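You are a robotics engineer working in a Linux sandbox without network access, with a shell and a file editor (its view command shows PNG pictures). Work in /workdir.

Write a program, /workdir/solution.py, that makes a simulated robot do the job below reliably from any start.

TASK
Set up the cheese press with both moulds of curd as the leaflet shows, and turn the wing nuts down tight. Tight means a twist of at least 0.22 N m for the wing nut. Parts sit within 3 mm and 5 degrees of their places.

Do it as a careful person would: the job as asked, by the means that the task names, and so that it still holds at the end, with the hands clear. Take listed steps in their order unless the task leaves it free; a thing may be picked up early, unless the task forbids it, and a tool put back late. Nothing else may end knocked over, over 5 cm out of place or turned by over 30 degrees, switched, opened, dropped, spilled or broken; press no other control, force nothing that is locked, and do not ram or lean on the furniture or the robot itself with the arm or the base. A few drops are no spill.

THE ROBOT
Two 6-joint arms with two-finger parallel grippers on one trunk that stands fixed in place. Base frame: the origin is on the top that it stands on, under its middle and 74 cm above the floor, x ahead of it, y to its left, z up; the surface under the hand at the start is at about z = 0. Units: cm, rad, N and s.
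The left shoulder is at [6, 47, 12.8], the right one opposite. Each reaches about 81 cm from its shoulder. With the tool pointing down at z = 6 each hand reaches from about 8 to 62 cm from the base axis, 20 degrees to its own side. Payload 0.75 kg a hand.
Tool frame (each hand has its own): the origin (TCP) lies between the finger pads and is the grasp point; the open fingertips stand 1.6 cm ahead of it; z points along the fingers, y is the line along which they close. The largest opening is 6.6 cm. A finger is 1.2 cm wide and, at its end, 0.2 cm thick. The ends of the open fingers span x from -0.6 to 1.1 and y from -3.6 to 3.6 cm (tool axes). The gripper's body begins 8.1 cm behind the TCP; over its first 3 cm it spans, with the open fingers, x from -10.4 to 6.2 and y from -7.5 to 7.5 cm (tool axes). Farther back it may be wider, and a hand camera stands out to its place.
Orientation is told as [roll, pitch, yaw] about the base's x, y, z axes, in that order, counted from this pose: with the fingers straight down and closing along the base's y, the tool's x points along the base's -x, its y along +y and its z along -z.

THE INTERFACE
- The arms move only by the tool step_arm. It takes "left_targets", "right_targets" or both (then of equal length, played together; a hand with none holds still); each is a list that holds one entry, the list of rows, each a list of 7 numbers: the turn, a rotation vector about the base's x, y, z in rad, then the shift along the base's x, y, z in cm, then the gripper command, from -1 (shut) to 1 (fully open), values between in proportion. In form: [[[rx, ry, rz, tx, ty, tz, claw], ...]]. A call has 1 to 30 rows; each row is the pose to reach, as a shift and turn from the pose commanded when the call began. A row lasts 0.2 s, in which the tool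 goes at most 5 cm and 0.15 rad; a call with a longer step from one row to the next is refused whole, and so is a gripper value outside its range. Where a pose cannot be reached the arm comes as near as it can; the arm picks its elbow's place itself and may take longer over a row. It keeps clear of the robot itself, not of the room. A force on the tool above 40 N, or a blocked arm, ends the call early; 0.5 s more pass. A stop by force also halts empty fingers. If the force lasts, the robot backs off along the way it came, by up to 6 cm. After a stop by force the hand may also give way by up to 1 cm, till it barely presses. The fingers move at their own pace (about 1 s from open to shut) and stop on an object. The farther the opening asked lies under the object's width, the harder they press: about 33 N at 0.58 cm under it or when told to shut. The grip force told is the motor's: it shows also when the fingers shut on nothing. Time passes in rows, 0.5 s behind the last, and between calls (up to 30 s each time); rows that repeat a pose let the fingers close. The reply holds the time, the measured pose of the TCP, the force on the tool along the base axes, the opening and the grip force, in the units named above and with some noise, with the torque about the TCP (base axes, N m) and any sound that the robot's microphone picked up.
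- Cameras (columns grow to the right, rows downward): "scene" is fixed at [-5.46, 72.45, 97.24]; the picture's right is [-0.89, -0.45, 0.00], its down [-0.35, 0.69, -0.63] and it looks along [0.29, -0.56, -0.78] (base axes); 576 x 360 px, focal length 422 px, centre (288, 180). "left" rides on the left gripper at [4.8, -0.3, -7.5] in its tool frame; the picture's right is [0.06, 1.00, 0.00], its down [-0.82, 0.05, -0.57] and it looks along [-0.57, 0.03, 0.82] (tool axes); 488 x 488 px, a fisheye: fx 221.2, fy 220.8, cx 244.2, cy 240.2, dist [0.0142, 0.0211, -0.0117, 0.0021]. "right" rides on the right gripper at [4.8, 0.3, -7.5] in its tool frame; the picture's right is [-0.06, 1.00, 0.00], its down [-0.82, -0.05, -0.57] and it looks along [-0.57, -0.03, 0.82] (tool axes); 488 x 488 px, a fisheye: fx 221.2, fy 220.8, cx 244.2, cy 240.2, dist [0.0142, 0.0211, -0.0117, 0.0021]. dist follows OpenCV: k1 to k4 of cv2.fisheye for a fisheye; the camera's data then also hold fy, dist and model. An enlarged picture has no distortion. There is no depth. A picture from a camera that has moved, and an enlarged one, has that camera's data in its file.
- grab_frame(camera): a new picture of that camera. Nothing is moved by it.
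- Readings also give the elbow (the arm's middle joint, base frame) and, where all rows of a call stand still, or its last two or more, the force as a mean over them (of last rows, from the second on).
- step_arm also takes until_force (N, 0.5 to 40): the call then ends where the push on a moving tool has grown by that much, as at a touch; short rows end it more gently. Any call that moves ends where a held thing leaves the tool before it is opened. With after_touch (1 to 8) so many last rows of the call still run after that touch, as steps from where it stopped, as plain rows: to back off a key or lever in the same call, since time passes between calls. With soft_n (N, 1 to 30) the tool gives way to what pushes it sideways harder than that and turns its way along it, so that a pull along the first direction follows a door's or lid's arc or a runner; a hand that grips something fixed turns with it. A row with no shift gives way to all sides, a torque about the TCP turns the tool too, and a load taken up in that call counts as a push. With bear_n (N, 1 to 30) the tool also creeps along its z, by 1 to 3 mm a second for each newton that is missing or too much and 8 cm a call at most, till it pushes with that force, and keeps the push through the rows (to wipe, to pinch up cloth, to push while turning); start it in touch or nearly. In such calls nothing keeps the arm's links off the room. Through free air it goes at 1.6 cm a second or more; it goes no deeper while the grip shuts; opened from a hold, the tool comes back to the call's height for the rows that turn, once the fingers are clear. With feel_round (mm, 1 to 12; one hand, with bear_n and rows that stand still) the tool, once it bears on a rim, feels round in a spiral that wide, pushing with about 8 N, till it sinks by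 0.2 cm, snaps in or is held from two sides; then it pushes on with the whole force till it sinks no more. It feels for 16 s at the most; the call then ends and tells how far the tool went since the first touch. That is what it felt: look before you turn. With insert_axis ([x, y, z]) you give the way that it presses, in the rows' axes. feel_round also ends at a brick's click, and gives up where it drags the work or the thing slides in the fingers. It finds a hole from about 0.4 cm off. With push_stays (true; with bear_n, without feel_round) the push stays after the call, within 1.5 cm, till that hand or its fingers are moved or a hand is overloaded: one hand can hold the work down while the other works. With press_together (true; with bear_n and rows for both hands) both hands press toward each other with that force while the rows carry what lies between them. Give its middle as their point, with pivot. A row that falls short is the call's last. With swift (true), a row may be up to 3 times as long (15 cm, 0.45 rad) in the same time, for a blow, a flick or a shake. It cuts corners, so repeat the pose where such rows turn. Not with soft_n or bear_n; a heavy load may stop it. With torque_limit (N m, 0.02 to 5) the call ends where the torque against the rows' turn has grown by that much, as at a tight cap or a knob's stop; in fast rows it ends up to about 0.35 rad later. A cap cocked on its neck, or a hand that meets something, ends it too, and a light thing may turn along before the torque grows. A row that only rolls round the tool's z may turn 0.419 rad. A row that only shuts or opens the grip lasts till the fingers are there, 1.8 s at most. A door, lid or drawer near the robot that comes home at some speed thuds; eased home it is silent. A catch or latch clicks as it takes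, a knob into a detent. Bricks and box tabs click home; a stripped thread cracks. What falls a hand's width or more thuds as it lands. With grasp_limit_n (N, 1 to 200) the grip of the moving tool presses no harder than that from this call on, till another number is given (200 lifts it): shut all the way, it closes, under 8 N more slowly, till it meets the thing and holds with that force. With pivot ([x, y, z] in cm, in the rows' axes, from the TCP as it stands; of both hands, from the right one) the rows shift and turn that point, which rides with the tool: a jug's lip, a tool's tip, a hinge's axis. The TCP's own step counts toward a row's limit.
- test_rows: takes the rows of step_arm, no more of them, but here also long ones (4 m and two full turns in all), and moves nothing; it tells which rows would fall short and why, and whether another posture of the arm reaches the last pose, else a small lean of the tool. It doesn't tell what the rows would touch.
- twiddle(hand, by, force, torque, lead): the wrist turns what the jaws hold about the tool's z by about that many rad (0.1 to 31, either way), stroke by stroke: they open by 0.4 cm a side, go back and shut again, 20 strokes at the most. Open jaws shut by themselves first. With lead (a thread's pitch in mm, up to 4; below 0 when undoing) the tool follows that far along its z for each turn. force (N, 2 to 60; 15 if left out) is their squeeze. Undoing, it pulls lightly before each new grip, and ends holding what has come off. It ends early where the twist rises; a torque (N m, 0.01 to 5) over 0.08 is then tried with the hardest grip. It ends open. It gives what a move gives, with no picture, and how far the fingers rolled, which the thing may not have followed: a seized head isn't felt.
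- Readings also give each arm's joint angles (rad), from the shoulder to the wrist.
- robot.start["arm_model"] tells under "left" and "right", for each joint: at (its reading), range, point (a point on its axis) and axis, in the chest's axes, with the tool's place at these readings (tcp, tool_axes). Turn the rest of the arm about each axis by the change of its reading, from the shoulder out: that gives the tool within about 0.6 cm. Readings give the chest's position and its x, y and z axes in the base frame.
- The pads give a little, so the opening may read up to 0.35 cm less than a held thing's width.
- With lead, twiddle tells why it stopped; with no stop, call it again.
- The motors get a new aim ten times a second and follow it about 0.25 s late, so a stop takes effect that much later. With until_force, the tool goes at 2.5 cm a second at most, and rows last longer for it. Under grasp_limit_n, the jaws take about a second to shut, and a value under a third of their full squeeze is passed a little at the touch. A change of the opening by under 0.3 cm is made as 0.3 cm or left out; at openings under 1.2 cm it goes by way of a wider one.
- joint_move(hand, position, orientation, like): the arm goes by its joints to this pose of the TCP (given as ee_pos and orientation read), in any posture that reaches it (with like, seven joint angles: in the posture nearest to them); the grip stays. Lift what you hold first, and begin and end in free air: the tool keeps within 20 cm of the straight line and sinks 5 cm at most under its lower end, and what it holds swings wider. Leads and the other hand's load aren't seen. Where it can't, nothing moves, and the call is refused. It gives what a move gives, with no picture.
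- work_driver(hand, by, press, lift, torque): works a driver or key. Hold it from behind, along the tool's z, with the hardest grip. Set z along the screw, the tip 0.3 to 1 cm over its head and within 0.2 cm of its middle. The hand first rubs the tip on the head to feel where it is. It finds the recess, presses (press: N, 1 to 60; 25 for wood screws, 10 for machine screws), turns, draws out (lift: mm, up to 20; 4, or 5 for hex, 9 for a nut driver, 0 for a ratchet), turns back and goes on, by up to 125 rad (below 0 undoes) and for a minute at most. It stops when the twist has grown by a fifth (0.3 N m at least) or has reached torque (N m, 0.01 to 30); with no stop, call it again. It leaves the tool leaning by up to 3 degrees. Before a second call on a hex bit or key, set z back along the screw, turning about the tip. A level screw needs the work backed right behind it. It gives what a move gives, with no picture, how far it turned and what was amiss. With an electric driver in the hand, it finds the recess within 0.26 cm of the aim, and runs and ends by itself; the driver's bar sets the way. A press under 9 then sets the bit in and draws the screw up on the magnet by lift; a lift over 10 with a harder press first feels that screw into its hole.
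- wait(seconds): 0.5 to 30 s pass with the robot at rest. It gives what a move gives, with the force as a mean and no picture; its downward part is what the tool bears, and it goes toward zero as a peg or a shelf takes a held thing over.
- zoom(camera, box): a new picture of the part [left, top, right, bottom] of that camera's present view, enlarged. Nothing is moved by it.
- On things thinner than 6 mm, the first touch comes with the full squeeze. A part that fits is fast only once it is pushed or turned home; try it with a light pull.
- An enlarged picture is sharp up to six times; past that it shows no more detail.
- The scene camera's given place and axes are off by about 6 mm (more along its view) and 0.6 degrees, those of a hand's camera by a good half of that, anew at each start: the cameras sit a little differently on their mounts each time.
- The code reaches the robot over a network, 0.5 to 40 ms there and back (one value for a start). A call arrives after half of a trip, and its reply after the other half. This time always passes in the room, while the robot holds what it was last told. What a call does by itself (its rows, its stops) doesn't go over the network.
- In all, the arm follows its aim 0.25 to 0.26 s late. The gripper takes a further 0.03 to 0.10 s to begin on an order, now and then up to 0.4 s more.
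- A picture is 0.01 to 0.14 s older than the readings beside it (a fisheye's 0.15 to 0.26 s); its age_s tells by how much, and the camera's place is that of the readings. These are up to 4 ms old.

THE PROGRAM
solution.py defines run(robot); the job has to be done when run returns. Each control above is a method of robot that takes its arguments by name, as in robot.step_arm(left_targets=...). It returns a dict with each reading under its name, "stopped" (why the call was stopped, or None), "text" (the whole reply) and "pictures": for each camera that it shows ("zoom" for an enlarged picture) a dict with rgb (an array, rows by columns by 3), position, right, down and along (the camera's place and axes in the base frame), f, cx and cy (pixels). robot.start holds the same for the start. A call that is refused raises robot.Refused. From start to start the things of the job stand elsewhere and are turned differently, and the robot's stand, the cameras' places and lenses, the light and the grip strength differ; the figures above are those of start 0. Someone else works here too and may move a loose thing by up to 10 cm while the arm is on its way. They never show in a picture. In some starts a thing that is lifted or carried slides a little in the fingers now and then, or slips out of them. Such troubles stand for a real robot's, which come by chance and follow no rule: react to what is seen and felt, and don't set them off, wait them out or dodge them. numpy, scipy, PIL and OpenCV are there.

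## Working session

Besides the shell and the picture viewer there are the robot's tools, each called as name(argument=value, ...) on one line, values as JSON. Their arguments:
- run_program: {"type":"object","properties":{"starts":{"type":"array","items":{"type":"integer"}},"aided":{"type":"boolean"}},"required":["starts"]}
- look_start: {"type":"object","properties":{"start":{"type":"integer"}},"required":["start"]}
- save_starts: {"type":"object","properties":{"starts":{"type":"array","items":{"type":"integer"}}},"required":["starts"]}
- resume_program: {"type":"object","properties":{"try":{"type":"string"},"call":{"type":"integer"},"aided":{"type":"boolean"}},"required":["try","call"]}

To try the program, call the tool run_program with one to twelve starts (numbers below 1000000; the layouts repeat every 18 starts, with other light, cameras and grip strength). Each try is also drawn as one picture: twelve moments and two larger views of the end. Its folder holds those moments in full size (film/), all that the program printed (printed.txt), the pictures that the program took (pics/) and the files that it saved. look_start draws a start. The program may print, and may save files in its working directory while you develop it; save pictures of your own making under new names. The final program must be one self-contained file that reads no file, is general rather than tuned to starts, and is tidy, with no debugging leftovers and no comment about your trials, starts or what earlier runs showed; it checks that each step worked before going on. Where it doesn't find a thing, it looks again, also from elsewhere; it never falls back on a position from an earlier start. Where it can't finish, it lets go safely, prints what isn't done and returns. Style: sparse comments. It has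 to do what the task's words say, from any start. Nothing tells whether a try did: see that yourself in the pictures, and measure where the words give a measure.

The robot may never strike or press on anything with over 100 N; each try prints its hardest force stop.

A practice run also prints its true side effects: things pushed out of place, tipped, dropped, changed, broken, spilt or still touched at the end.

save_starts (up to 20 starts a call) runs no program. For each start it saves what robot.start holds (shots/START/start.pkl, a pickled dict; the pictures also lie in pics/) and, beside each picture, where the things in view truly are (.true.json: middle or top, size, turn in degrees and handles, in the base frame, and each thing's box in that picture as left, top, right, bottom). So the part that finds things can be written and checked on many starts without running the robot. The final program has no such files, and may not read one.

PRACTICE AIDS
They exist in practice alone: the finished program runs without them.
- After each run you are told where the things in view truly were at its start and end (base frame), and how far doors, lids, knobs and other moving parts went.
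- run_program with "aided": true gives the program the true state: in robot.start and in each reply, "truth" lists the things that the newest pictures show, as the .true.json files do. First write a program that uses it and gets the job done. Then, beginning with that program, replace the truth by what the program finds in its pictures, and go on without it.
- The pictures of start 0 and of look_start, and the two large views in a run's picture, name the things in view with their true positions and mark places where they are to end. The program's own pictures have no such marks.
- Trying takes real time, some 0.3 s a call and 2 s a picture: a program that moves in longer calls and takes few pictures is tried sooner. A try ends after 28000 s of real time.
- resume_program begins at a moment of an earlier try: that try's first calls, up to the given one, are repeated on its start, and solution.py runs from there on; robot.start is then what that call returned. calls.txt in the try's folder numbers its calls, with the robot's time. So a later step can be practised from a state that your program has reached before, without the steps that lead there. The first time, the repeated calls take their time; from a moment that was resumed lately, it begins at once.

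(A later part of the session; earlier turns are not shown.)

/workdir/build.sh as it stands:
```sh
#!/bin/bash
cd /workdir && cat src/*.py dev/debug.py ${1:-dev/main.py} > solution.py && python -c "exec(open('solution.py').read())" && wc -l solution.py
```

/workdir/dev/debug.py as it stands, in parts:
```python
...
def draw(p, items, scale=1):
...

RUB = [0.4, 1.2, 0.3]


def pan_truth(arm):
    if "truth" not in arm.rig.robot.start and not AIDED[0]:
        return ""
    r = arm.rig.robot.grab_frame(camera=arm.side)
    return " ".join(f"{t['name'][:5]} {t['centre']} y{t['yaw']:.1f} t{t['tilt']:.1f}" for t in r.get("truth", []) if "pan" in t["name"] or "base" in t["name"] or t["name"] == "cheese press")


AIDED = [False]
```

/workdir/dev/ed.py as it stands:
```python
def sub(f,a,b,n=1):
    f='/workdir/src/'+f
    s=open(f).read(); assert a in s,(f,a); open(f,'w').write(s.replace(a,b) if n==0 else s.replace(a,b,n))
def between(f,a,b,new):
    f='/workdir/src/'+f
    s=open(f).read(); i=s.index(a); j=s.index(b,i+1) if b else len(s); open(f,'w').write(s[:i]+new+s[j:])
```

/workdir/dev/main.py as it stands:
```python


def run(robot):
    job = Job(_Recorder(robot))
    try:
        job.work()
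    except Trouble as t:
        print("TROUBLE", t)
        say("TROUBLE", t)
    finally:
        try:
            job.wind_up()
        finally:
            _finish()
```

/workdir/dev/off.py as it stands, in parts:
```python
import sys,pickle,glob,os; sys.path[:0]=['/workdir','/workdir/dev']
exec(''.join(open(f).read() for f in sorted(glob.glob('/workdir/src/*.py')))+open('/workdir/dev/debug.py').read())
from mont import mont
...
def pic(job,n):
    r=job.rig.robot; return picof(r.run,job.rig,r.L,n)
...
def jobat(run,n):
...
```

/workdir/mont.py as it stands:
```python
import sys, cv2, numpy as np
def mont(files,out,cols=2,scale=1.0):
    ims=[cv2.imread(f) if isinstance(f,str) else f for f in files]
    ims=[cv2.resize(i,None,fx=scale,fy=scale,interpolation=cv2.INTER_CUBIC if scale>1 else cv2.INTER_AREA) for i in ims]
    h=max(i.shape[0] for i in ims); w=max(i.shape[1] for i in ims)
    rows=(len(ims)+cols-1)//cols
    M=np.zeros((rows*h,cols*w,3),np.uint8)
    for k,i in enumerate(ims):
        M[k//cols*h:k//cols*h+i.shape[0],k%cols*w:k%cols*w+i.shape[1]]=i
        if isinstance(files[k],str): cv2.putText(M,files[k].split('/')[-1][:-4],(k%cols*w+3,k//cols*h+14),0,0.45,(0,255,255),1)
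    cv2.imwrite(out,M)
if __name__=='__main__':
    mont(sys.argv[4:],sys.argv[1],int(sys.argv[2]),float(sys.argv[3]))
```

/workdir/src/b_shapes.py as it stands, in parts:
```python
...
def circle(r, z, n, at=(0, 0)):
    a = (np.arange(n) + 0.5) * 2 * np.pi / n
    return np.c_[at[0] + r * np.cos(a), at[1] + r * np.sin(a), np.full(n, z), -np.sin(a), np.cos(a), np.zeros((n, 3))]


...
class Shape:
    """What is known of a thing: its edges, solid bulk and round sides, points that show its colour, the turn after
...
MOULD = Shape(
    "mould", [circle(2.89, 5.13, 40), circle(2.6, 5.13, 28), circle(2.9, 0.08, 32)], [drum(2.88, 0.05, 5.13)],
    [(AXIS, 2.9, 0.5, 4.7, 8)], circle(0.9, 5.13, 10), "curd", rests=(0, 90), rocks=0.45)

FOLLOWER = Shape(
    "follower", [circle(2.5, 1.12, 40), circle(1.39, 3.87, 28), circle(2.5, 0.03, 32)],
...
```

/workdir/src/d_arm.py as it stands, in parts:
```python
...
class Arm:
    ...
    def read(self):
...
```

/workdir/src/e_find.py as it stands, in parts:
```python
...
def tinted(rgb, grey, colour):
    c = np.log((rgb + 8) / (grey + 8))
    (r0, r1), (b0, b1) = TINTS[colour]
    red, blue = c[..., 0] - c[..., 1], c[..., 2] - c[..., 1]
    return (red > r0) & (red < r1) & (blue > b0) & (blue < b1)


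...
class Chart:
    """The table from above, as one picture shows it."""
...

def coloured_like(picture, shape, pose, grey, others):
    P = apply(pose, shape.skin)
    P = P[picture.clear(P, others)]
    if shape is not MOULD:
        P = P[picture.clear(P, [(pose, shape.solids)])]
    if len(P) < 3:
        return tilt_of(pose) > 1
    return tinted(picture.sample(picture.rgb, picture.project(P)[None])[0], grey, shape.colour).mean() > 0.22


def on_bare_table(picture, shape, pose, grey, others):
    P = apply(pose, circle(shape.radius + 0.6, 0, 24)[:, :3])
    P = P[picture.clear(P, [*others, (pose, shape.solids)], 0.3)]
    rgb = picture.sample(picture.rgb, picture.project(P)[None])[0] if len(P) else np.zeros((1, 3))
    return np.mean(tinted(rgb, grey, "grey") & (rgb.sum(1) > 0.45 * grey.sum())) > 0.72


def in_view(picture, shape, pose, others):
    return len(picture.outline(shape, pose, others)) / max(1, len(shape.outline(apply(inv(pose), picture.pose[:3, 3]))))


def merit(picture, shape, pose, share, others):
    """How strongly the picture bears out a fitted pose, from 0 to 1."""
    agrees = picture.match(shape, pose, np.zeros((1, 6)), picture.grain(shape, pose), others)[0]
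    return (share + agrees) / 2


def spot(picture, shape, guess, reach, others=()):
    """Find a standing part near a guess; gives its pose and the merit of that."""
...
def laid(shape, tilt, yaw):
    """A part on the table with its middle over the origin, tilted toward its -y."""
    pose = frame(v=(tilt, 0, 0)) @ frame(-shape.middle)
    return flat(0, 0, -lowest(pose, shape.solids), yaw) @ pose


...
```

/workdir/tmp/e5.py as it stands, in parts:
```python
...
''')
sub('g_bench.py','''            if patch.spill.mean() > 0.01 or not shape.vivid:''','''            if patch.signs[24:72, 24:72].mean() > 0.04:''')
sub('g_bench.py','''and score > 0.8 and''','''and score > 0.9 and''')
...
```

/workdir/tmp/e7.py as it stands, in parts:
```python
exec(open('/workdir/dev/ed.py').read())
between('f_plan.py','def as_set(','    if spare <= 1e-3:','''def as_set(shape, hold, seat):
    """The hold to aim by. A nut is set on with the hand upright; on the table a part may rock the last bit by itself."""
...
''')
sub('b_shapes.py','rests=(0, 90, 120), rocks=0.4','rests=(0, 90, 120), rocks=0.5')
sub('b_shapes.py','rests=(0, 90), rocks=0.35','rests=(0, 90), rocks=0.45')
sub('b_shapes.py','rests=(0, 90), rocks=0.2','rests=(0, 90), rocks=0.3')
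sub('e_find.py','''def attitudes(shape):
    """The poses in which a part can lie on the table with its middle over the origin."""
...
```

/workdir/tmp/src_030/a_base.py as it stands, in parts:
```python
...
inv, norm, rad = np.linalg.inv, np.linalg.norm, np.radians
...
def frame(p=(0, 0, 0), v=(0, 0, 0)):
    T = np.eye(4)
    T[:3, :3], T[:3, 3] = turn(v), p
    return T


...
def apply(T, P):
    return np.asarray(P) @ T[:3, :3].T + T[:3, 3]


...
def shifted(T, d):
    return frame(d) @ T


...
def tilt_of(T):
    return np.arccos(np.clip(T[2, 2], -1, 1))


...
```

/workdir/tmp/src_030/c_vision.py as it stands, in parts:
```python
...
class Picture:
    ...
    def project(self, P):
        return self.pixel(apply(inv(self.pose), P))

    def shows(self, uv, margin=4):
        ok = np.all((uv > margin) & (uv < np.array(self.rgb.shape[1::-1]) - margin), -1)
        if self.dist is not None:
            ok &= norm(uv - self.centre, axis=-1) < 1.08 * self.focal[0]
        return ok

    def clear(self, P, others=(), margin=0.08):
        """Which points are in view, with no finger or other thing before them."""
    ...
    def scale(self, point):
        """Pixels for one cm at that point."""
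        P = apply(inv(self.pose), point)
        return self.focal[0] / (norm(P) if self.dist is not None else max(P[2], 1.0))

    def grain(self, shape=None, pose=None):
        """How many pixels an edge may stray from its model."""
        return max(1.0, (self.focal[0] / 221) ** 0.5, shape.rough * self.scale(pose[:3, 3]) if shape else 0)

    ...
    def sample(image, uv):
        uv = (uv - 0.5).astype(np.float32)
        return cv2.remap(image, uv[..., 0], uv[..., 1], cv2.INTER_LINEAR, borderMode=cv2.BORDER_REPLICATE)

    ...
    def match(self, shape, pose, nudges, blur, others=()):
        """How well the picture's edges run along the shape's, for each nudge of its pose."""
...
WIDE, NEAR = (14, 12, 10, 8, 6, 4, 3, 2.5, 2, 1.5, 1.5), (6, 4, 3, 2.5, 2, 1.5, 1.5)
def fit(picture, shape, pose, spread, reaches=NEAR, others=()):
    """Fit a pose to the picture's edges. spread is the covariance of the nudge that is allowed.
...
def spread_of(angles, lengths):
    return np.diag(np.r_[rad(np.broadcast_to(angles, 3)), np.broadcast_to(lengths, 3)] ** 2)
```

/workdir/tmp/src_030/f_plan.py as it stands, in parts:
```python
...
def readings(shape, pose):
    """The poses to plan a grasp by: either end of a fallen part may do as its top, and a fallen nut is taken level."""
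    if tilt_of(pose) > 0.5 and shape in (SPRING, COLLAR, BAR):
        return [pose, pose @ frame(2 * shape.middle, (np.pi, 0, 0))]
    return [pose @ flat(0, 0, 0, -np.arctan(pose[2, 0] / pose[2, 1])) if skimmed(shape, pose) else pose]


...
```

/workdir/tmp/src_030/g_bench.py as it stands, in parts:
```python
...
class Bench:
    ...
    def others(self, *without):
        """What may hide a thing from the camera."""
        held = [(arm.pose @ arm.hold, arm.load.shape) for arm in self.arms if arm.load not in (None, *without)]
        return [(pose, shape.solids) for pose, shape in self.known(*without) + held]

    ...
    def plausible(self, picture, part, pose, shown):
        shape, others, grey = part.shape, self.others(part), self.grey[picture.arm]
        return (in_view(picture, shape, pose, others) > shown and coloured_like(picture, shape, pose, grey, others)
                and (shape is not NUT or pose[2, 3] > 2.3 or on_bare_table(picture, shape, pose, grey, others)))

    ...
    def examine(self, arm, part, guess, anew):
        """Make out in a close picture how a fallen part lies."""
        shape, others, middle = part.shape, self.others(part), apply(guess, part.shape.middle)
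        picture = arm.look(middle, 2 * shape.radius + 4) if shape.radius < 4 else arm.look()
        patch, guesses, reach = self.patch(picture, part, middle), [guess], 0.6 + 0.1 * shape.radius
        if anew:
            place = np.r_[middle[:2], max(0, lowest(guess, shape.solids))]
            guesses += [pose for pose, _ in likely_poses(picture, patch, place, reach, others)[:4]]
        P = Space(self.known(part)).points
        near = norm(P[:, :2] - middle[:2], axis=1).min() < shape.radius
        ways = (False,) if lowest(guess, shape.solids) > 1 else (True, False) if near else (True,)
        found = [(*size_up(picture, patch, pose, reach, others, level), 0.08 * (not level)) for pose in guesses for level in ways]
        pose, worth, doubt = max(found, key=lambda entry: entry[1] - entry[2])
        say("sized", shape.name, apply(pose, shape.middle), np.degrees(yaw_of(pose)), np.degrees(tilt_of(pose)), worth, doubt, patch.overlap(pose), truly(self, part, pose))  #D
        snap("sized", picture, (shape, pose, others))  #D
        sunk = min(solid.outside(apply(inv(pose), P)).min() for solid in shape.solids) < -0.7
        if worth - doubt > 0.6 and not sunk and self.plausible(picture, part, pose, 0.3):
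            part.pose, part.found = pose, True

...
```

View /workdir/tmp/a.png

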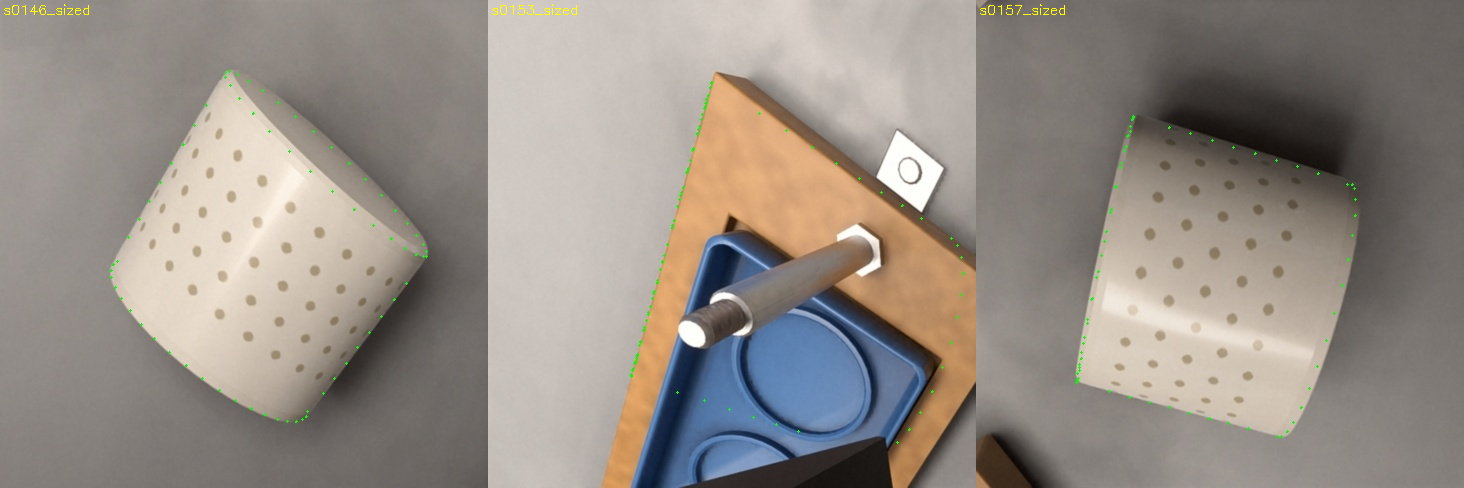

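```bash
cd /workdir && cat > dev/t28.py <<'EOF'
exec(open('/workdir/dev/off.py').read())
os.chdir('/workdir/tmp')
job=jobat('030_start155',142)
part=[p for p in job.parts if p.shape is MOULD and not p.found][0]
true=shifted(laid(MOULD,np.pi/2,rad(42)),(45.35,23.4,0))
LIP=Shape('lip',[circle(2.6,5.13,40)],[])
ims=[]
for e in job.L[143:]:
    if not e[3]['pictures']: continue
    p=job.pic(e[0]); mid=apply(true,MOULD.middle); others=job.others(part)
    if in_view(p,MOULD,true,others)<0.7: continue
    job.grey.setdefault(p.arm,Chart(p,0,job.others()).grey)
    ray=p.pose[:3,3]-mid; facing=true[:3,2]@ray/norm(ray)
    out=[]
    for pose in (true,true@frame(2*MOULD.middle,(np.pi,0,0))):
        pose,_,share,n=fit(p,MOULD,pose,spread_of(3,0.5),WIDE,others)
        P=apply(pose,MOULD.shell); P=P[p.clear(P,others)]; rgb=p.sample(p.rgb,p.project(P)[None])[0]; g=job.grey[p.arm]
        out.append((merit(p,MOULD,pose,share,others),p.match(LIP,pose,np.zeros((1,6)),p.grain(),others)[0],np.mean(tinted(rgb,g,'curd')|tinted(rgb,g,'grey'))))
    print(e[0],e[1],'%.2f'%facing,'%.1f'%p.scale(mid),np.array(out).round(2).tolist())
    if e[1]=='zoom': ims.append(draw(p,[(MOULD,true,others)]))
cv2.imwrite('b.png',np.hstack([cv2.resize(i,(330,330)) for i in ims[:6]]))
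EOF
python dev/t28.py
```

```text
145 grab_frame -0.21 8.0 [[0.77, 0.33, 1.0], [0.71, 0.67, 1.0]]
146 zoom -0.21 40.7 [[0.75, 0.09, 1.0], [0.58, 0.67, 1.0]]
151 grab_frame -0.36 7.6 [[0.8, 0.39, 1.0], [0.73, 0.62, 1.0]]
156 grab_frame -0.07 8.1 [[0.78, 0.12, 1.0], [0.8, 0.58, 1.0]]
157 zoom -0.07 42.6 [[0.71, 0.18, 1.0], [0.67, 0.56, 1.0]]
158 zoom -0.07 40.0 [[0.75, 0.21, 1.0], [0.76, 0.68, 1.0]]
162 grab_frame -0.34 6.3 [[0.71, 0.29, 1.0], [0.65, 0.51, 1.0]]
166 zoom -0.34 31.9 [[0.67, 0.03, 1.0], [0.59, 0.45, 1.0]]
168 grab_frame -0.28 6.3 [[0.82, 0.51, 1.0], [0.79, 0.65, 1.0]]
174 grab_frame 0.04 6.8 [[0.73, 0.8, 1.0], [0.75, 0.22, 1.0]]
177 grab_frame -0.59 5.4 [[0.71, 0.38, 1.0], [0.62, 0.54, 1.0]]
178 zoom -0.59 30.1 [[0.86, 0.09, 1.0], [0.58, 0.08, 1.0]]
187 grab_frame -0.42 7.2 [[0.7, 0.25, 1.0], [0.6, 0.44, 1.0]]
190 grab_frame -0.34 7.4 [[0.84, 0.44, 1.0], [0.75, 0.66, 1.0]]
191 zoom -0.35 34.8 [[0.71, -0.0, 1.0], [0.64, 0.43, 1.0]]
196 grab_frame 0.09 8.1 [[0.88, 0.97, 1.0], [0.85, 0.29, 1.0]]
200 grab_frame -0.48 5.0 [[0.75, 0.32, 1.0], [0.66, 0.47, 1.0]]
207 grab_frame -0.63 4.5 [[0.78, 0.45, 1.0], [0.7, 0.51, 1.0]]
219 grab_frame -0.73 5.8 [[0.78, 0.64, 1.0], [0.63, 0.56, 1.0]]
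231 grab_frame -0.21 4.3 [[0.73, 0.11, 1.0], [0.72, 0.45, 1.0]]
235 grab_frame -0.53 5.4 [[0.81, 0.41, 1.0], [0.71, 0.63, 1.0]]
244 grab_frame 0.32 5.2 [[0.71, 0.55, 1.0], [0.72, 0.04, 1.0]]
245 zoom 0.32 28.2 [[0.8, 0.88, 1.0], [0.88, 0.02, 1.0]]
251 grab_frame -0.84 4.5 [[0.71, 0.44, 1.0], [0.66, 0.64, 1.0]]
259 grab_frame 0.51 4.3 [[0.75, 0.86, 1.0], [0.8, -0.24, 1.0]]
260 zoom 0.51 9.2 [[0.79, 0.82, 0.99], [0.82, 0.21, 1.0]]
271 grab_frame 0.44 3.8 [[0.8, 0.89, 1.0], [0.77, -0.28, 1.0]]
273 grab_frame 0.57 4.7 [[0.73, 0.79, 1.0], [0.73, 0.18, 1.0]]
274 zoom 0.57 24.1 [[0.93, 0.93, 1.0], [0.9, 0.03, 1.0]]
286 grab_frame 0.47 3.9 [[0.73, 0.76, 1.0], [0.74, 0.03, 1.0]]
296 grab_frame 0.40 3.3 [[0.7, 0.67, 1.0], [0.7, -0.12, 1.0]]
298 grab_frame 0.67 3.3 [[0.68, 0.74, 1.0], [0.72, 0.36, 1.0]]
302 grab_frame 0.25 3.1 [[0.63, 0.55, 1.0], [0.64, -0.05, 1.0]]
304 grab_frame 0.51 3.0 [[0.68, 0.82, 1.0], [0.72, 0.02, 1.0]]
312 grab_frame 0.50 2.5 [[0.62, 0.65, 1.0], [0.57, -0.08, 1.0]]
```

```bash
cd /workdir && python - <<'EOF'
exec(open('/workdir/dev/ed.py').read())
between('e_find.py', 'def coloured_like(', 'def on_bare_table', '''def coloured_like(picture, shape, pose, grey, others):
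    """Whether a part shows its colour: a standing mould that of the curd in it, a fallen one its pale wall."""
    pale = shape is MOULD and tilt_of(pose) > 0.8
    P = apply(pose, shape.shell if pale else shape.skin)
    P = P[picture.clear(P, others)]
    if shape is not MOULD:
        P = P[picture.clear(P, [(pose, shape.solids)])]
    if len(P) < 3:
        return tilt_of(pose) > 1
    rgb = picture.sample(picture.rgb, picture.project(P)[None])[0]
    own = tinted(rgb, grey, shape.colour)
    return np.mean(own | tinted(rgb, grey, "grey")) > 0.85 if pale else own.mean() > 0.22


def upended(shape, pose):
    return pose @ frame(2 * shape.middle, (np.pi, 0, 0))


def right_way_round(picture, pose, others):
    """A fallen mould's pose with its mouth at the end that has the lip, or None if neither end shows."""
    ray = picture.pose[:3, 3] - apply(pose, MOULD.middle)
    away, facing = sorted((pose, upended(MOULD, pose)), key=lambda T: T[:3, 2] @ ray)
    if facing[:3, 2] @ ray < 0.3 * norm(ray):
        return None
    return facing if picture.match(LIP, facing, np.zeros((1, 6)), picture.grain(), others)[0] > 0.65 else away


''')
sub('f_plan.py', 'return [pose, pose @ frame(2 * shape.middle, (np.pi, 0, 0))]', 'return [pose, upended(shape, pose)]')
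sub('b_shapes.py', '''FOLLOWER = Shape(''', '''LIP = Shape("lip", [circle(2.6, 5.13, 40)], [])

FOLLOWER = Shape(''')
sub('g_bench.py', '''        if worth - doubt > 0.6 and not sunk and self.plausible(picture, part, pose, 0.3):
''', '''        if shape is MOULD and anew and tilt_of(pose) > 0.8:
            pose = right_way_round(picture, pose, others)
        if pose is not None and worth - doubt > 0.6 and not sunk and self.plausible(picture, part, pose, 0.3):
''')
EOF
./resume.sh 030_start155 142
```

```text
2120 solution.py
```

resume_program(try="030_start155", call=142, aided=true)

```text
start 155: the program ran to its end; ended at 313 s after 69 calls; force stops 0; side effects: none; picture: runs/036_start155/film.png
truly, at the start (base frame, cm): whey pan middle [15.2, 26.2, 1.2], turned -123.0 degrees; press bar middle [47.0, -21.6, 1.0], turned -118.0 degrees; cheese mould middle [37.3, 31.7, 2.6], turned -96.0 degrees; follower middle [37.5, 52.4, 2.0], turned -99.0 degrees; press spring middle [34.1, -15.9, 1.5], turned -103.0 degrees; spring collar middle [12.4, -7.9, 0.5], turned -118.0 degrees; cheese mould middle [36.2, 41.5, 2.6], turned -99.0 degrees; follower middle [26.6, 50.0, 2.0], turned -99.0 degrees; press spring middle [23.5, -8.1, 1.5], turned -58.0 degrees; spring collar middle [28.4, -18.5, 0.5], turned -81.0 degrees; wing nut middle [22.9, -25.0, 1.3], turned -60.0 degrees; wing nut middle [18.6, -16.2, 1.3], turned -68.0 degrees; leaflet middle [54.7, 50.9, 13.3], turned -95.0 degrees
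truly, at the end (base frame, cm): whey pan middle [30.0, 9.9, 3.0], turned -90.0 degrees; press bar middle [47.0, -21.6, 1.0], turned -118.0 degrees; cheese mould middle [30.1, 13.8, 4.8], turned 30.0 degrees; follower middle [37.5, 52.4, 2.0], turned -99.0 degrees; press spring middle [34.1, -15.9, 1.5], turned -103.0 degrees; spring collar middle [12.4, -7.9, 0.5], turned -118.0 degrees; cheese mould middle [36.2, 41.5, 2.6], turned -99.0 degrees; follower middle [26.6, 50.0, 2.0], turned -99.0 degrees; press spring middle [23.5, -8.1, 1.5], turned -58.0 degrees; spring collar middle [28.4, -18.5, 0.5], turned -81.0 degrees; wing nut middle [22.9, -25.0, 1.3], turned -60.0 degrees; wing nut middle [18.6, -16.2, 1.3], turned -68.0 degrees; leaflet middle [54.7, 50.9, 13.3], turned -95.0 degrees
Not in place: 1 x bar, 2 x follower, 1 x mould, 2 x spring, 2 x collar, 2 x wing nut
```

```bash
cd /workdir && grep -v -E "settle|  down|lead" runs/036_start155/notes.txt | cut -c1-170 | head -70
```

```text
[4] sized mould [45.36 23.44  2.88] 42.34 90.04 0.61 0.00 0.87 true [44.8, 23.6, 2.9] y-138 t90
[5] sized mould [38.11 52.25  2.88] 2.46 89.90 0.25 0.00 1.00 true [36.2, 41.5, 2.6] y-99 t0
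[6] sized mould [35.03 19.87  3.21] 92.04 98.59 0.46 0.08 0.57 true [44.8, 23.6, 2.9] y-138 t90
[7] sized mould [49.45 26.68  2.91] -49.84 90.79 0.34 0.00 0.78 true [44.8, 23.6, 2.9] y-138 t90
[10] sized mould [45.39 23.42  2.89] 42.13 89.72 0.69 0.00 0.91 true [44.8, 23.6, 2.9] y-138 t90
[10] plan mould left 10.29 5.80 lean 64.72 25.00 relay [15. 15.] [46.67 21.99  3.84]
[13] sized mould [45.38 23.4   2.89] 41.83 89.84 0.72 0.00 0.84 true [44.8, 23.6, 2.9] y-138 t90
[19] take [-0.04  0.04 -0.15]
[23] hold mould 5.67 0.83 49 [-0.11 -0.02  0.  ] [ 0.12  0.05 -0.12]
[29] hold mould 5.61 0.77 48 [ 0.05 -1.47 -0.03] [-0.03  0.01  0.11]
[32] entry 0 [-0.2  -0.67  0.26] [ 0.18  0.24 -0.02] [ 0.2 -0.9  3. ]
[39] confirm mould [15.52 14.11  2.51] -0.00 0.98 0.97 true [15.0, 14.3, 2.6] y-103 t0
[39] plan mould left 1.11 5.80 lean 0.00 0.00  [15.52 13.86  4.7 ]
[42] confirm mould [15.6  14.09  2.53] 0.00 0.83 0.83 true [15.0, 14.3, 2.6] y-103 t0
[47] take [ 0.04 -0.   -0.03]
[50] hold mould 5.73 0.76 92 [-0.16 -0.14  1.77] [-0.05  0.05 -0.04]
[52] trouble the left hand was stopped on its way
[61] seat whey pan 0.63 156 [ 0.12 -0.    0.11]
[62] placed mould 0.69 71 [-0.44 -0.39 -0.  ] [ 0.08  0.02 -0.04] true [30.1, 13.8, 4.8] y30 t0
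[66] seat whey pan 0.66 191 [0.04 0.02 0.13]
[67] placed mould 0.82 84 [ 0.03 -0.03 -0.  ] [ 0.03  0.05 -0.08] true [30.1, 13.8, 4.8] y30 t0
```

```bash
cd /workdir && python - <<'EOF'
import re
f='/workdir/dev/debug.py'; s=open(f).read()
s=s.replace('''    if "truth" not in arm.rig.robot.start and not AIDED[0]:
        return ""''','''    if not AIDED[0]:
        return ""''').replace('RUB = [0.4, 1.2, 0.3]\n','')
open(f,'w').write(s)
EOF
grep -n RUB src/*.py dev/debug.py; ./build.sh && rm -rf tmp/src_037 && cp -r src tmp/src_037
```

```text
2107 solution.py
```

run_program(starts=[161,168,169,170,171,172,173,174,175,176,177,178], aided=true)

```text
start 161: the program ran to its end; ended at 1695 s after 934 calls; force stops 0; side effects: none; picture: runs/037_start161/film.png
truly, at the start (base frame, cm): whey pan middle [8.4, 22.5, 1.2], turned -89.0 degrees; press bar middle [33.1, -25.0, 1.0], turned -77.0 degrees; cheese mould middle [27.3, 26.1, 2.6], turned -82.0 degrees; follower middle [32.3, 47.3, 2.0], turned -109.0 degrees; press spring middle [21.2, -14.6, 1.5], turned -80.0 degrees; spring collar middle [7.5, -13.0, 0.5], turned -108.0 degrees; cheese mould middle [29.5, 34.0, 2.6], turned -88.0 degrees; follower middle [21.5, 46.8, 2.0], turned -77.0 degrees; press spring middle [35.8, -7.9, 1.5], turned -53.0 degrees; spring collar middle [23.6, -21.5, 0.5], turned -53.0 degrees; wing nut middle [6.5, -26.7, 1.3], turned -55.0 degrees; wing nut middle [17.3, -32.3, 1.3], turned -102.0 degrees; leaflet middle [52.0, 41.6, 13.3], turned -102.0 degrees; water jug middle [63.0, -45.0, 10.5], turned -75.0 degrees
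truly, at the end (base frame, cm): whey pan middle [25.0, 5.1, 3.0], turned -90.0 degrees; press bar middle [25.0, 5.0, 10.2], turned 90.0 degrees; cheese mould middle [25.0, 9.1, 4.8], turned 22.0 degrees; follower middle [25.0, 1.3, 7.2], turned 178.0 degrees; press spring middle [24.9, -5.8, 12.7], turned -6.0 degrees; spring collar middle [25.0, 15.8, 14.8], turned -79.0 degrees; cheese mould middle [25.0, 1.3, 4.8], turned -52.0 degrees; follower middle [25.0, 9.1, 7.2], turned -123.0 degrees; press spring middle [25.0, 15.7, 12.7], turned 16.0 degrees; spring collar middle [25.0, -5.8, 14.8], turned 7.0 degrees; wing nut middle [6.5, -26.7, 1.3], turned -55.0 degrees; wing nut middle [25.0, -5.8, 16.7], turned -144.0 degrees; leaflet middle [52.0, 41.6, 13.3], turned -102.0 degrees
TROUBLE not found: wing nut
Not in place: 2 x wing nut

start 168: the program ran to its end; ended at 1396 s after 837 calls; force stops 0; side effects: none; picture: runs/037_start168/film.png
truly, at the start (base frame, cm): whey pan middle [16.2, 25.2, 1.2], turned -111.0 degrees; press bar middle [46.3, -26.9, 1.0], turned -111.0 degrees; cheese mould middle [42.9, 15.9, 2.6], turned -99.0 degrees; follower middle [34.7, 38.6, 2.0], turned -80.0 degrees; press spring middle [11.6, -13.0, 1.5], turned -94.0 degrees; spring collar middle [10.7, -23.9, 0.5], turned -77.0 degrees; cheese mould middle [33.9, 24.5, 2.6], turned -84.0 degrees; follower middle [28.6, 47.0, 2.0], turned -114.0 degrees; press spring middle [17.6, -15.0, 1.5], turned -56.0 degrees; spring collar middle [17.7, -29.8, 0.5], turned -116.0 degrees; wing nut middle [18.9, -36.8, 1.3], turned -109.0 degrees; wing nut middle [26.1, -41.5, 1.3], turned -87.0 degrees; leaflet middle [63.4, 26.5, 13.3], turned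 -90.0 degrees; water jug middle [68.0, -50.0, 10.5], turned -75.0 degrees
truly, at the end (base frame, cm): whey pan middle [29.9, 0.1, 3.0], turned -90.0 degrees; press bar middle [30.0, 0.0, 10.2], turned -90.0 degrees; cheese mould middle [29.9, -3.7, 4.8], turned -127.0 degrees; follower middle [29.8, -3.7, 7.2], turned -139.0 degrees; press spring middle [30.0, 10.9, 12.7], turned -77.0 degrees; spring collar middle [30.0, -10.8, 14.8], turned -44.0 degrees; cheese mould middle [29.9, 4.1, 4.8], turned 8.0 degrees; follower middle [29.9, 4.0, 7.2], turned -143.0 degrees; press spring middle [30.0, -10.7, 12.7], turned -150.0 degrees; spring collar middle [30.0, 10.7, 14.8], turned -116.0 degrees; wing nut middle [30.0, 10.8, 16.5], turned -13.0 degrees; wing nut middle [30.0, -10.8, 16.5], turned 76.0 degrees
The press is set up and both wing nuts are tight.

start 169: the program ran to its end; ended at 1393 s after 819 calls; force stops 0; side effects: none; picture: runs/037_start169/film.png
truly, at the start (base frame, cm): whey pan middle [12.8, 19.7, 1.2], turned -97.0 degrees; press bar middle [40.4, -33.0, 1.0], turned -90.0 degrees; cheese mould middle [31.5, 15.5, 2.6], turned -113.0 degrees; follower middle [29.7, 33.1, 2.0], turned -93.0 degrees; press spring middle [15.1, -26.5, 1.5], turned -66.0 degrees; spring collar middle [21.2, -35.6, 0.5], turned -96.0 degrees; cheese mould middle [26.4, 24.8, 2.6], turned -71.0 degrees; follower middle [21.9, 38.0, 2.0], turned -72.0 degrees; press spring middle [24.0, -23.4, 1.5], turned -84.0 degrees; spring collar middle [32.2, -24.4, 0.5], turned -123.0 degrees; wing nut middle [7.2, -32.6, 1.3], turned -87.0 degrees; wing nut middle [34.0, -46.6, 1.3], turned -94.0 degrees; leaflet middle [49.0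, 13.3, 13.3], turned -94.0 degrees; water jug middle [63.0, -55.0, 10.5], turned -75.0 degrees
truly, at the end (base frame, cm): whey pan middle [24.9, -4.9, 3.0], turned -90.0 degrees; press bar middle [25.0, -5.0, 10.2], turned -90.0 degrees; cheese mould middle [24.9, -8.7, 4.8], turned -116.0 degrees; follower middle [25.0, -8.7, 7.2], turned -104.0 degrees; press spring middle [25.0, -15.8, 12.7], turned -94.0 degrees; spring collar middle [25.0, -15.8, 14.8], turned -82.0 degrees; cheese mould middle [24.8, -1.0, 4.8], turned 47.0 degrees; follower middle [24.8, -0.9, 7.2], turned -87.0 degrees; press spring middle [25.0, 5.7, 12.7], turned -24.0 degrees; spring collar middle [25.0, 5.8, 14.8], turned -165.0 degrees; wing nut middle [25.0, 5.8, 16.5], turned 166.0 degrees; wing nut middle [25.0, -15.8, 16.5], turned 128.0 degrees
The press is set up and both wing nuts are tight.

start 170: the program ran to its end; ended at 1647 s after 942 calls; force stops 0; side effects: none; picture: runs/037_start170/film.png
truly, at the start (base frame, cm): whey pan middle [9.0, 25.9, 1.2], turned -116.0 degrees; press bar middle [31.2, -32.0, 1.0], turned -69.0 degrees; cheese mould middle [25.6, 20.0, 2.6], turned -79.0 degrees; follower middle [30.3, 38.5, 2.0], turned -116.0 degrees; press spring middle [2.6, -14.7, 1.5], turned -123.0 degrees; spring collar middle [6.7, -22.7, 0.5], turned -120.0 degrees; cheese mould middle [29.3, 29.1, 2.6], turned -113.0 degrees; follower middle [22.3, 43.8, 2.0], turned -87.0 degrees; press spring middle [29.9, -15.6, 1.5], turned -55.0 degrees; spring collar middle [15.2, -29.1, 0.5], turned -100.0 degrees; wing nut middle [4.9, -33.4, 1.3], turned -71.0 degrees; wing nut middle [18.3, -36.4, 1.3], turned -74.0 degrees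; leaflet middle [47.9, 35.5, 13.3], turned -88.0 degrees; water jug middle [58.0, -50.0, 10.5], turned -75.0 degrees
truly, at the end (base frame, cm): whey pan middle [19.9, 0.1, 3.0], turned -90.0 degrees; press bar middle [20.0, -0.1, 10.2], turned -90.0 degrees; cheese mould middle [19.9, -3.9, 4.8], turned -48.0 degrees; follower middle [19.9, 4.1, 7.2], turned -146.0 degrees; press spring middle [20.1, 10.8, 12.7], turned -144.0 degrees; spring collar middle [20.0, 10.8, 14.8], turned 54.0 degrees; cheese mould middle [19.9, 4.0, 4.8], turned 19.0 degrees; follower middle [19.9, -4.0, 7.2], turned -148.0 degrees; press spring middle [20.0, -10.8, 12.7], turned 24.0 degrees; spring collar middle [20.1, -10.8, 14.8], turned -55.0 degrees; wing nut middle [4.9, -33.4, 1.3], turned -71.0 degrees; wing nut middle [20.0, -10.8, 17.2], turned 47.0 degrees; leaflet middle [47.9, 35.5, 13.3], turned -88.0 degrees; water jug middle [58.0, -50.0, 10.5], turned -75.0 degrees
TROUBLE not found: wing nut
Not in place: 2 x wing nut

start 171: the program ran to its end; ended at 1562 s after 937 calls; force stops 0; side effects: none; picture: runs/037_start171/film.png
truly, at the start (base frame, cm): whey pan middle [7.5, 19.4, 1.2], turned -87.0 degrees; press bar middle [35.5, -25.9, 1.0], turned -95.0 degrees; cheese mould middle [28.7, 21.1, 2.6], turned -118.0 degrees; follower middle [31.9, 36.3, 2.0], turned -67.0 degrees; press spring middle [19.2, -20.6, 1.5], turned -84.0 degrees; spring collar middle [17.0, -29.7, 0.5], turned -88.0 degrees; cheese mould middle [22.0, 32.2, 2.6], turned -61.0 degrees; follower middle [29.9, 45.5, 2.0], turned -102.0 degrees; press spring middle [23.0, -25.3, 1.5], turned -95.0 degrees; spring collar middle [12.0, -24.6, 0.5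], turned -59.0 degrees; wing nut middle [12.5, -31.7, 1.3], turned -101.0 degrees; wing nut middle [23.1, -36.7, 1.3], turned -45.0 degrees; leaflet middle [52.0, 23.9, 13.3], turned -82.0 degrees; water jug middle [63.0, -50.0, 10.5], turned -75.0 degrees
truly, at the end (base frame, cm): whey pan middle [24.9, 0.1, 3.0], turned -90.0 degrees; press bar middle [25.0, -0.1, 10.2], turned -90.0 degrees; cheese mould middle [24.9, -3.7, 4.8], turned -102.0 degrees; follower middle [25.0, -3.8, 7.2], turned -114.0 degrees; press spring middle [25.0, -10.9, 12.7], turned -123.0 degrees; spring collar middle [24.9, 10.8, 14.8], turned 81.0 degrees; cheese mould middle [24.9, 4.1, 4.8], turned 45.0 degrees; follower middle [24.9, 4.1, 7.2], turned -146.0 degrees; press spring middle [25.0, 10.8, 12.7], turned 160.0 degrees; spring collar middle [25.0, -10.8, 14.8], turned -81.0 degrees; wing nut middle [25.0, 10.8, 16.5], turned -161.0 degrees; wing nut middle [25.0, -10.8, 16.5], turned 126.0 degrees; leaflet middle [52.0, 23.9, 13.3], turned -82.0 degrees
The press is set up and both wing nuts are tight.

start 172: the program ran to its end; ended at 1357 s after 801 calls; force stops 0; side effects: none; picture: runs/037_start172/film.png
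truly, at the start (base frame, cm): whey pan middle [9.1, 22.4, 1.2], turned -110.0 degrees; press bar middle [38.9, -16.5, 1.0], turned -117.0 degrees; cheese mould middle [23.7, 19.5, 2.6], turned -123.0 degrees; follower middle [27.8, 42.1, 2.0], turned -68.0 degrees; press spring middle [13.9, -23.7, 1.5], turned -51.0 degrees; spring collar middle [25.4, -27.5, 0.5], turned -75.0 degrees; cheese mould middle [30.2, 29.5, 2.6], turned -64.0 degrees; follower middle [16.6, 37.9, 2.0], turned -97.0 degrees; press spring middle [26.0, -19.4, 1.5], turned -88.0 degrees; spring collar middle [18.0, -28.6, 0.5], turned -70.0 degrees; wing nut middle [8.6, -31.9, 1.3], turned -101.0 degrees; wing nut middle [17.8, -39.0, 1.3], turned -115.0 degrees; water jug middle [58.0, -50.0, 10.5], turned -75.0 degrees; leaflet middle [50.0, 36.9, 13.3], turned -97.0 degrees
truly, at the end (base frame, cm): whey pan middle [19.9, 0.1, 3.0], turned -90.0 degrees; press bar middle [20.0, -0.1, 10.2], turned -90.0 degrees; cheese mould middle [19.9, 4.1, 4.8], turned -4.0 degrees; follower middle [20.0, -3.8, 7.2], turned -114.0 degrees; press spring middle [20.0, -10.8, 12.7], turned -98.0 degrees; spring collar middle [20.0, 10.7, 14.8], turned 122.0 degrees; cheese mould middle [20.0, -3.8, 4.8], turned -72.0 degrees; follower middle [19.9, 4.1, 7.2], turned -175.0 degrees; press spring middle [20.0, 10.8, 12.7], turned -88.0 degrees; spring collar middle [20.0, -10.8, 14.8], turned -11.0 degrees; wing nut middle [20.0, 10.8, 16.5], turned -28.0 degrees; wing nut middle [20.0, -10.8, 16.5], turned 91.0 degrees; leaflet middle [50.0, 36.9, 13.3], turned -97.0 degrees; water jug middle [58.0, -50.0, 10.5], turned -75.0 degrees
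The press is set up and both wing nuts are tight.

start 173: the program ran to its end; ended at 1748 s after 966 calls; force stops 0; side effects: none; picture: runs/037_start173/film.png
truly, at the start (base frame, cm): whey pan middle [15.2, 26.2, 1.2], turned -123.0 degrees; press bar middle [47.0, -21.6, 1.0], turned -118.0 degrees; cheese mould middle [37.3, 31.7, 2.6], turned -96.0 degrees; follower middle [37.5, 52.4, 2.0], turned -99.0 degrees; press spring middle [34.1, -15.9, 1.5], turned -103.0 degrees; spring collar middle [12.4, -7.9, 0.5], turned -118.0 degrees; cheese mould middle [36.2, 41.5, 2.6], turned -99.0 degrees; follower middle [26.6, 50.0, 2.0], turned -99.0 degrees; press spring middle [23.5, -8.1, 1.5], turned -58.0 degrees; spring collar middle [28.4, -18.5, 0.5], turned -81.0 degrees; wing nut middle [22.9, -25.0, 1.3], turned -60.0 degrees; wing nut middle [18.6, -16.2, 1.3], turned -68.0 degrees; leaflet middle [54.7, 50.9, 13.3], turned -95.0 degrees
truly, at the end (base frame, cm): whey pan middle [29.9, 10.1, 3.0], turned -90.0 degrees; press bar middle [30.0, 9.9, 10.2], turned -90.0 degrees; cheese mould middle [29.9, 14.1, 4.8], turned -6.0 degrees; follower middle [29.8, 6.4, 7.2], turned 171.0 degrees; press spring middle [30.0, -0.9, 12.7], turned -84.0 degrees; spring collar middle [29.9, 20.8, 14.8], turned 173.0 degrees; cheese mould middle [29.8, 6.3, 4.8], turned -81.0 degrees; follower middle [29.8, 14.0, 7.2], turned -39.0 degrees; press spring middle [30.0, 20.7, 12.7], turned 173.0 degrees; spring collar middle [30.0, -0.9, 14.8], turned -98.0 degrees; wing nut middle [22.9, -25.0, 1.3], turned -60.0 degrees; wing nut middle [30.0, 20.8, 16.6], turned -71.0 degrees; leaflet middle [54.7, 50.9, 13.3], turned -95.0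 degrees
TROUBLE the wing nut could not be put in its place
Not in place: 2 x wing nut

start 174: the program ran to its end; ended at 1736 s after 942 calls; force stops 0; side effects: none; picture: runs/037_start174/film.png
truly, at the start (base frame, cm): whey pan middle [18.3, 20.4, 1.2], turned -122.0 degrees; press bar middle [40.9, -29.3, 1.0], turned -94.0 degrees; cheese mould middle [35.4, 21.3, 2.6], turned -68.0 degrees; follower middle [36.7, 39.9, 2.0], turned -98.0 degrees; press spring middle [11.8, -14.0, 1.5], turned -70.0 degrees; spring collar middle [11.5, -20.3, 0.5], turned -72.0 degrees; cheese mould middle [36.2, 31.6, 2.6], turned -99.0 degrees; follower middle [20.7, 39.6, 2.0], turned -60.0 degrees; press spring middle [23.4, -22.9, 1.5], turned -63.0 degrees; spring collar middle [22.7, -27.6, 0.5], turned -81.0 degrees; wing nut middle [10.1, -32.8, 1.3], turned -100.0 degrees; wing nut middle [24.7, -37.2, 1.3], turned -56.0 degrees; leaflet middle [56.7, 19.7, 13.3], turned -91.0 degrees; water jug middle [68.0, -50.0, 10.5], turned -75.0 degrees
truly, at the end (base frame, cm): whey pan middle [29.9, 0.1, 3.0], turned -90.0 degrees; press bar middle [30.0, 0.1, 10.2], turned -90.0 degrees; cheese mould middle [29.9, -3.7, 4.8], turned -127.0 degrees; follower middle [29.9, -3.7, 7.2], turned -128.0 degrees; press spring middle [30.0, 10.9, 12.7], turned -37.0 degrees; spring collar middle [30.0, 10.8, 14.8], turned -85.0 degrees; cheese mould middle [29.8, 4.1, 4.8], turned 10.0 degrees; follower middle [29.8, 4.1, 7.2], turned -75.0 degrees; press spring middle [30.1, -10.7, 12.7], turned -107.0 degrees; spring collar middle [30.0, -10.8, 14.8], turned -111.0 degrees; wing nut middle [10.1, -32.8, 1.3], turned -100.0 degrees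; wing nut middle [30.0, -10.8, 17.0], turned -147.0 degrees
TROUBLE not found: wing nut
Not in place: 2 x wing nut

start 175: the program ran to its end; ended at 2629 s after 1398 calls; force stops 0; side effects: none; picture: runs/037_start175/film.png
truly, at the start (base frame, cm): whey pan middle [7.4, 17.6, 1.2], turned -77.0 degrees; press bar middle [36.7, -33.1, 1.0], turned -93.0 degrees; cheese mould middle [27.9, 14.5, 2.6], turned -103.0 degrees; follower middle [26.9, 36.1, 2.0], turned -111.0 degrees; press spring middle [8.4, -21.2, 1.5], turned -62.0 degrees; spring collar middle [16.4, -31.1, 0.5], turned -91.0 degrees; cheese mould middle [30.6, 23.2, 2.6], turned -99.0 degrees; follower middle [13.1, 32.1, 2.0], turned -68.0 degrees; press spring middle [25.4, -25.4, 1.5], turned -116.0 degrees; spring collar middle [26.7, -31.5, 0.5], turned -110.0 degrees; wing nut middle [2.2, -34.6, 1.3], turned -47.0 degrees; wing nut middle [30.7, -42.2, 1.3], turned -82.0 degrees; leaflet middle [47.3, 22.6, 13.3], turned -90.0 degrees; water jug middle [58.0, -55.0, 10.5], turned -75.0 degrees
truly, at the end (base frame, cm): whey pan middle [19.9, -4.9, 3.0], turned 90.0 degrees; press bar middle [20.0, -5.1, 10.2], turned -90.0 degrees; cheese mould middle [19.9, -8.7, 4.8], turned -135.0 degrees; follower middle [19.9, -8.7, 7.2], turned 170.0 degrees; press spring middle [19.9, 5.7, 12.7], turned -67.0 degrees; spring collar middle [20.0, -15.7, 14.8], turned -46.0 degrees; cheese mould middle [19.9, -0.9, 4.8], turned 36.0 degrees; follower middle [19.8, -0.9, 7.2], turned 42.0 degrees; press spring middle [20.0, -15.9, 12.7], turned -123.0 degrees; spring collar middle [20.0, 5.8, 14.8], turned -83.0 degrees; wing nut middle [2.2, -34.6, 1.3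], turned -47.0 degrees; wing nut middle [20.0, -15.8, 17.1], turned 178.0 degrees; water jug middle [58.0, -55.0, 10.5], turned -75.0 degrees; leaflet middle [47.3, 22.6, 13.3], turned -90.0 degrees
TROUBLE not found: wing nut
Not in place: 2 x wing nut

start 176: the program ran to its end; ended at 1518 s after 885 calls; force stops 0; side effects: none; picture: runs/037_start176/film.png
truly, at the start (base frame, cm): whey pan middle [7.1, 21.9, 1.2], turned -89.0 degrees; press bar middle [35.8, -25.9, 1.0], turned -115.0 degrees; cheese mould middle [31.7, 23.8, 2.6], turned -81.0 degrees; follower middle [31.7, 47.5, 2.0], turned -87.0 degrees; press spring middle [9.4, -2.5, 1.5], turned -121.0 degrees; spring collar middle [20.8, -27.2, 0.5], turned -120.0 degrees; cheese mould middle [22.0, 29.5, 2.6], turned -62.0 degrees; follower middle [21.8, 38.3, 2.0], turned -111.0 degrees; press spring middle [14.0, -10.5, 1.5], turned -59.0 degrees; spring collar middle [14.1, -20.3, 0.5], turned -81.0 degrees; wing nut middle [9.2, -30.1, 1.3], turned -111.0 degrees; wing nut middle [18.4, -33.6, 1.3], turned -73.0 degrees; leaflet middle [47.7, 39.3, 13.3], turned -88.0 degrees; water jug middle [63.0, -45.0, 10.5], turned -75.0 degrees
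truly, at the end (base frame, cm): whey pan middle [25.0, 5.1, 3.0], turned -90.0 degrees; press bar middle [25.0, 4.9, 10.2], turned -90.0 degrees; cheese mould middle [25.0, 9.0, 4.8], turned 55.0 degrees; follower middle [24.9, 1.3, 7.2], turned -117.0 degrees; press spring middle [25.0, 15.7, 12.7], turned -30.0 degrees; spring collar middle [25.0, 15.8, 14.8], turned 29.0 degrees; cheese mould middle [24.9, 1.2, 4.8], turned -63.0 degrees; follower middle [25.0, 9.1, 7.2], turned 25.0 degrees; press spring middle [24.9, -5.8, 12.7], turned -81.0 degrees; spring collar middle [25.0, -5.7, 14.8], turned -70.0 degrees; wing nut middle [25.0, 15.8, 16.5], turned -163.0 degrees; wing nut middle [25.0, -5.8, 16.5], turned 114.0 degrees; leaflet middle [47.7, 39.3, 13.3], turned -88.0 degrees; water jug middle [63.0, -45.0, 10.5], turned -75.0 degrees
The press is set up and both wing nuts are tight.

start 177: the program ran to its end; ended at 2053 s after 1103 calls; force stops 0; side effects: none; picture: runs/037_start177/film.png
truly, at the start (base frame, cm): whey pan middle [24.9, 38.4, 1.2], turned -87.0 degrees; press bar middle [46.5, -9.2, 1.0], turned -114.0 degrees; cheese mould middle [36.8, 28.5, 2.6], turned -118.0 degrees; follower middle [39.0, 52.6, 2.0], turned -95.0 degrees; press spring middle [18.7, -0.7, 1.5], turned -107.0 degrees; spring collar middle [12.1, -8.2, 0.5], turned -81.0 degrees; cheese mould middle [38.0, 40.7, 2.6], turned -100.0 degrees; follower middle [27.1, 54.7, 2.0], turned -99.0 degrees; press spring middle [32.5, -12.5, 1.5], turned -58.0 degrees; spring collar middle [18.9, -7.8, 0.5], turned -58.0 degrees; wing nut middle [20.2, -30.8, 1.3], turned -67.0 degrees; wing nut middle [25.0, -30.6, 1.3], turned -97.0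 degrees; leaflet middle [56.1, 28.1, 13.3], turned -98.0 degrees
truly, at the end (base frame, cm): whey pan middle [30.0, 9.9, 3.0], turned -90.0 degrees; press bar middle [30.0, 10.0, 10.2], turned -90.0 degrees; cheese mould middle [29.9, 13.8, 4.8], turned 18.0 degrees; follower middle [29.9, 13.8, 7.2], turned -49.0 degrees; press spring middle [30.0, 20.8, 12.7], turned 12.0 degrees; spring collar middle [30.0, 20.8, 14.8], turned -96.0 degrees; cheese mould middle [30.1, 6.0, 4.8], turned -147.0 degrees; follower middle [30.2, 6.0, 7.2], turned -173.0 degrees; press spring middle [30.0, -0.8, 12.7], turned -25.0 degrees; spring collar middle [30.0, -0.8, 14.8], turned -77.0 degrees; wing nut middle [30.0, 20.8, 17.0], turned 108.0 degrees; wing nut middle [30.0, -0.8, 16.5], turned 89.0 degrees; leaflet middle [56.1, 28.1, 13.3], turned -98.0 degrees
TROUBLE not found: wing nut
Not in place: 1 x wing nut

start 178: the program ran to its end; ended at 1426 s after 794 calls; force stops 0; side effects: none; picture: runs/037_start178/film.png
truly, at the start (base frame, cm): whey pan middle [12.6, 18.3, 1.2], turned -77.0 degrees; press bar middle [33.6, -33.1, 1.0], turned -102.0 degrees; cheese mould middle [36.0, 9.0, 2.6], turned -51.0 degrees; follower middle [33.5, 35.9, 2.0], turned -51.0 degrees; press spring middle [20.9, -24.5, 1.5], turned -58.0 degrees; spring collar middle [13.3, -26.9, 0.5], turned -95.0 degrees; cheese mould middle [39.8, 27.1, 2.6], turned -79.0 degrees; follower middle [25.0, 39.4, 2.0], turned -106.0 degrees; press spring middle [21.9, -28.7, 1.5], turned -88.0 degrees; spring collar middle [15.5, -21.4, 0.5], turned -117.0 degrees; wing nut middle [20.9, -40.2, 1.3], turned -78.0 degrees; wing nut middle [13.4, -34.0,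 1.3], turned -84.0 degrees; water jug middle [63.0, -55.0, 10.5], turned -75.0 degrees; leaflet middle [57.8, 26.5, 13.3], turned -90.0 degrees
truly, at the end (base frame, cm): whey pan middle [24.9, -4.9, 3.0], turned -90.0 degrees; press bar middle [25.0, -5.0, 10.2], turned -90.0 degrees; cheese mould middle [24.9, -1.0, 4.8], turned -3.0 degrees; follower middle [24.9, -8.7, 7.2], turned 83.0 degrees; press spring middle [24.9, 5.7, 12.7], turned -36.0 degrees; spring collar middle [24.9, -15.8, 14.8], turned -104.0 degrees; cheese mould middle [24.9, -8.7, 4.8], turned -133.0 degrees; follower middle [24.8, -0.9, 7.2], turned -32.0 degrees; press spring middle [25.0, -15.7, 12.7], turned -122.0 degrees; spring collar middle [25.0, 5.7, 14.8], turned -119.0 degrees; wing nut middle [18.2, -40.7, 0.8], turned -91.0 degrees; wing nut middle [13.4, -34.0, 1.3], turned -84.0 degrees; water jug middle [63.0, -55.0, 10.5], turned -75.0 degrees
TROUBLE the wing nut could not be put in its place
Not in place: 2 x wing nut
```

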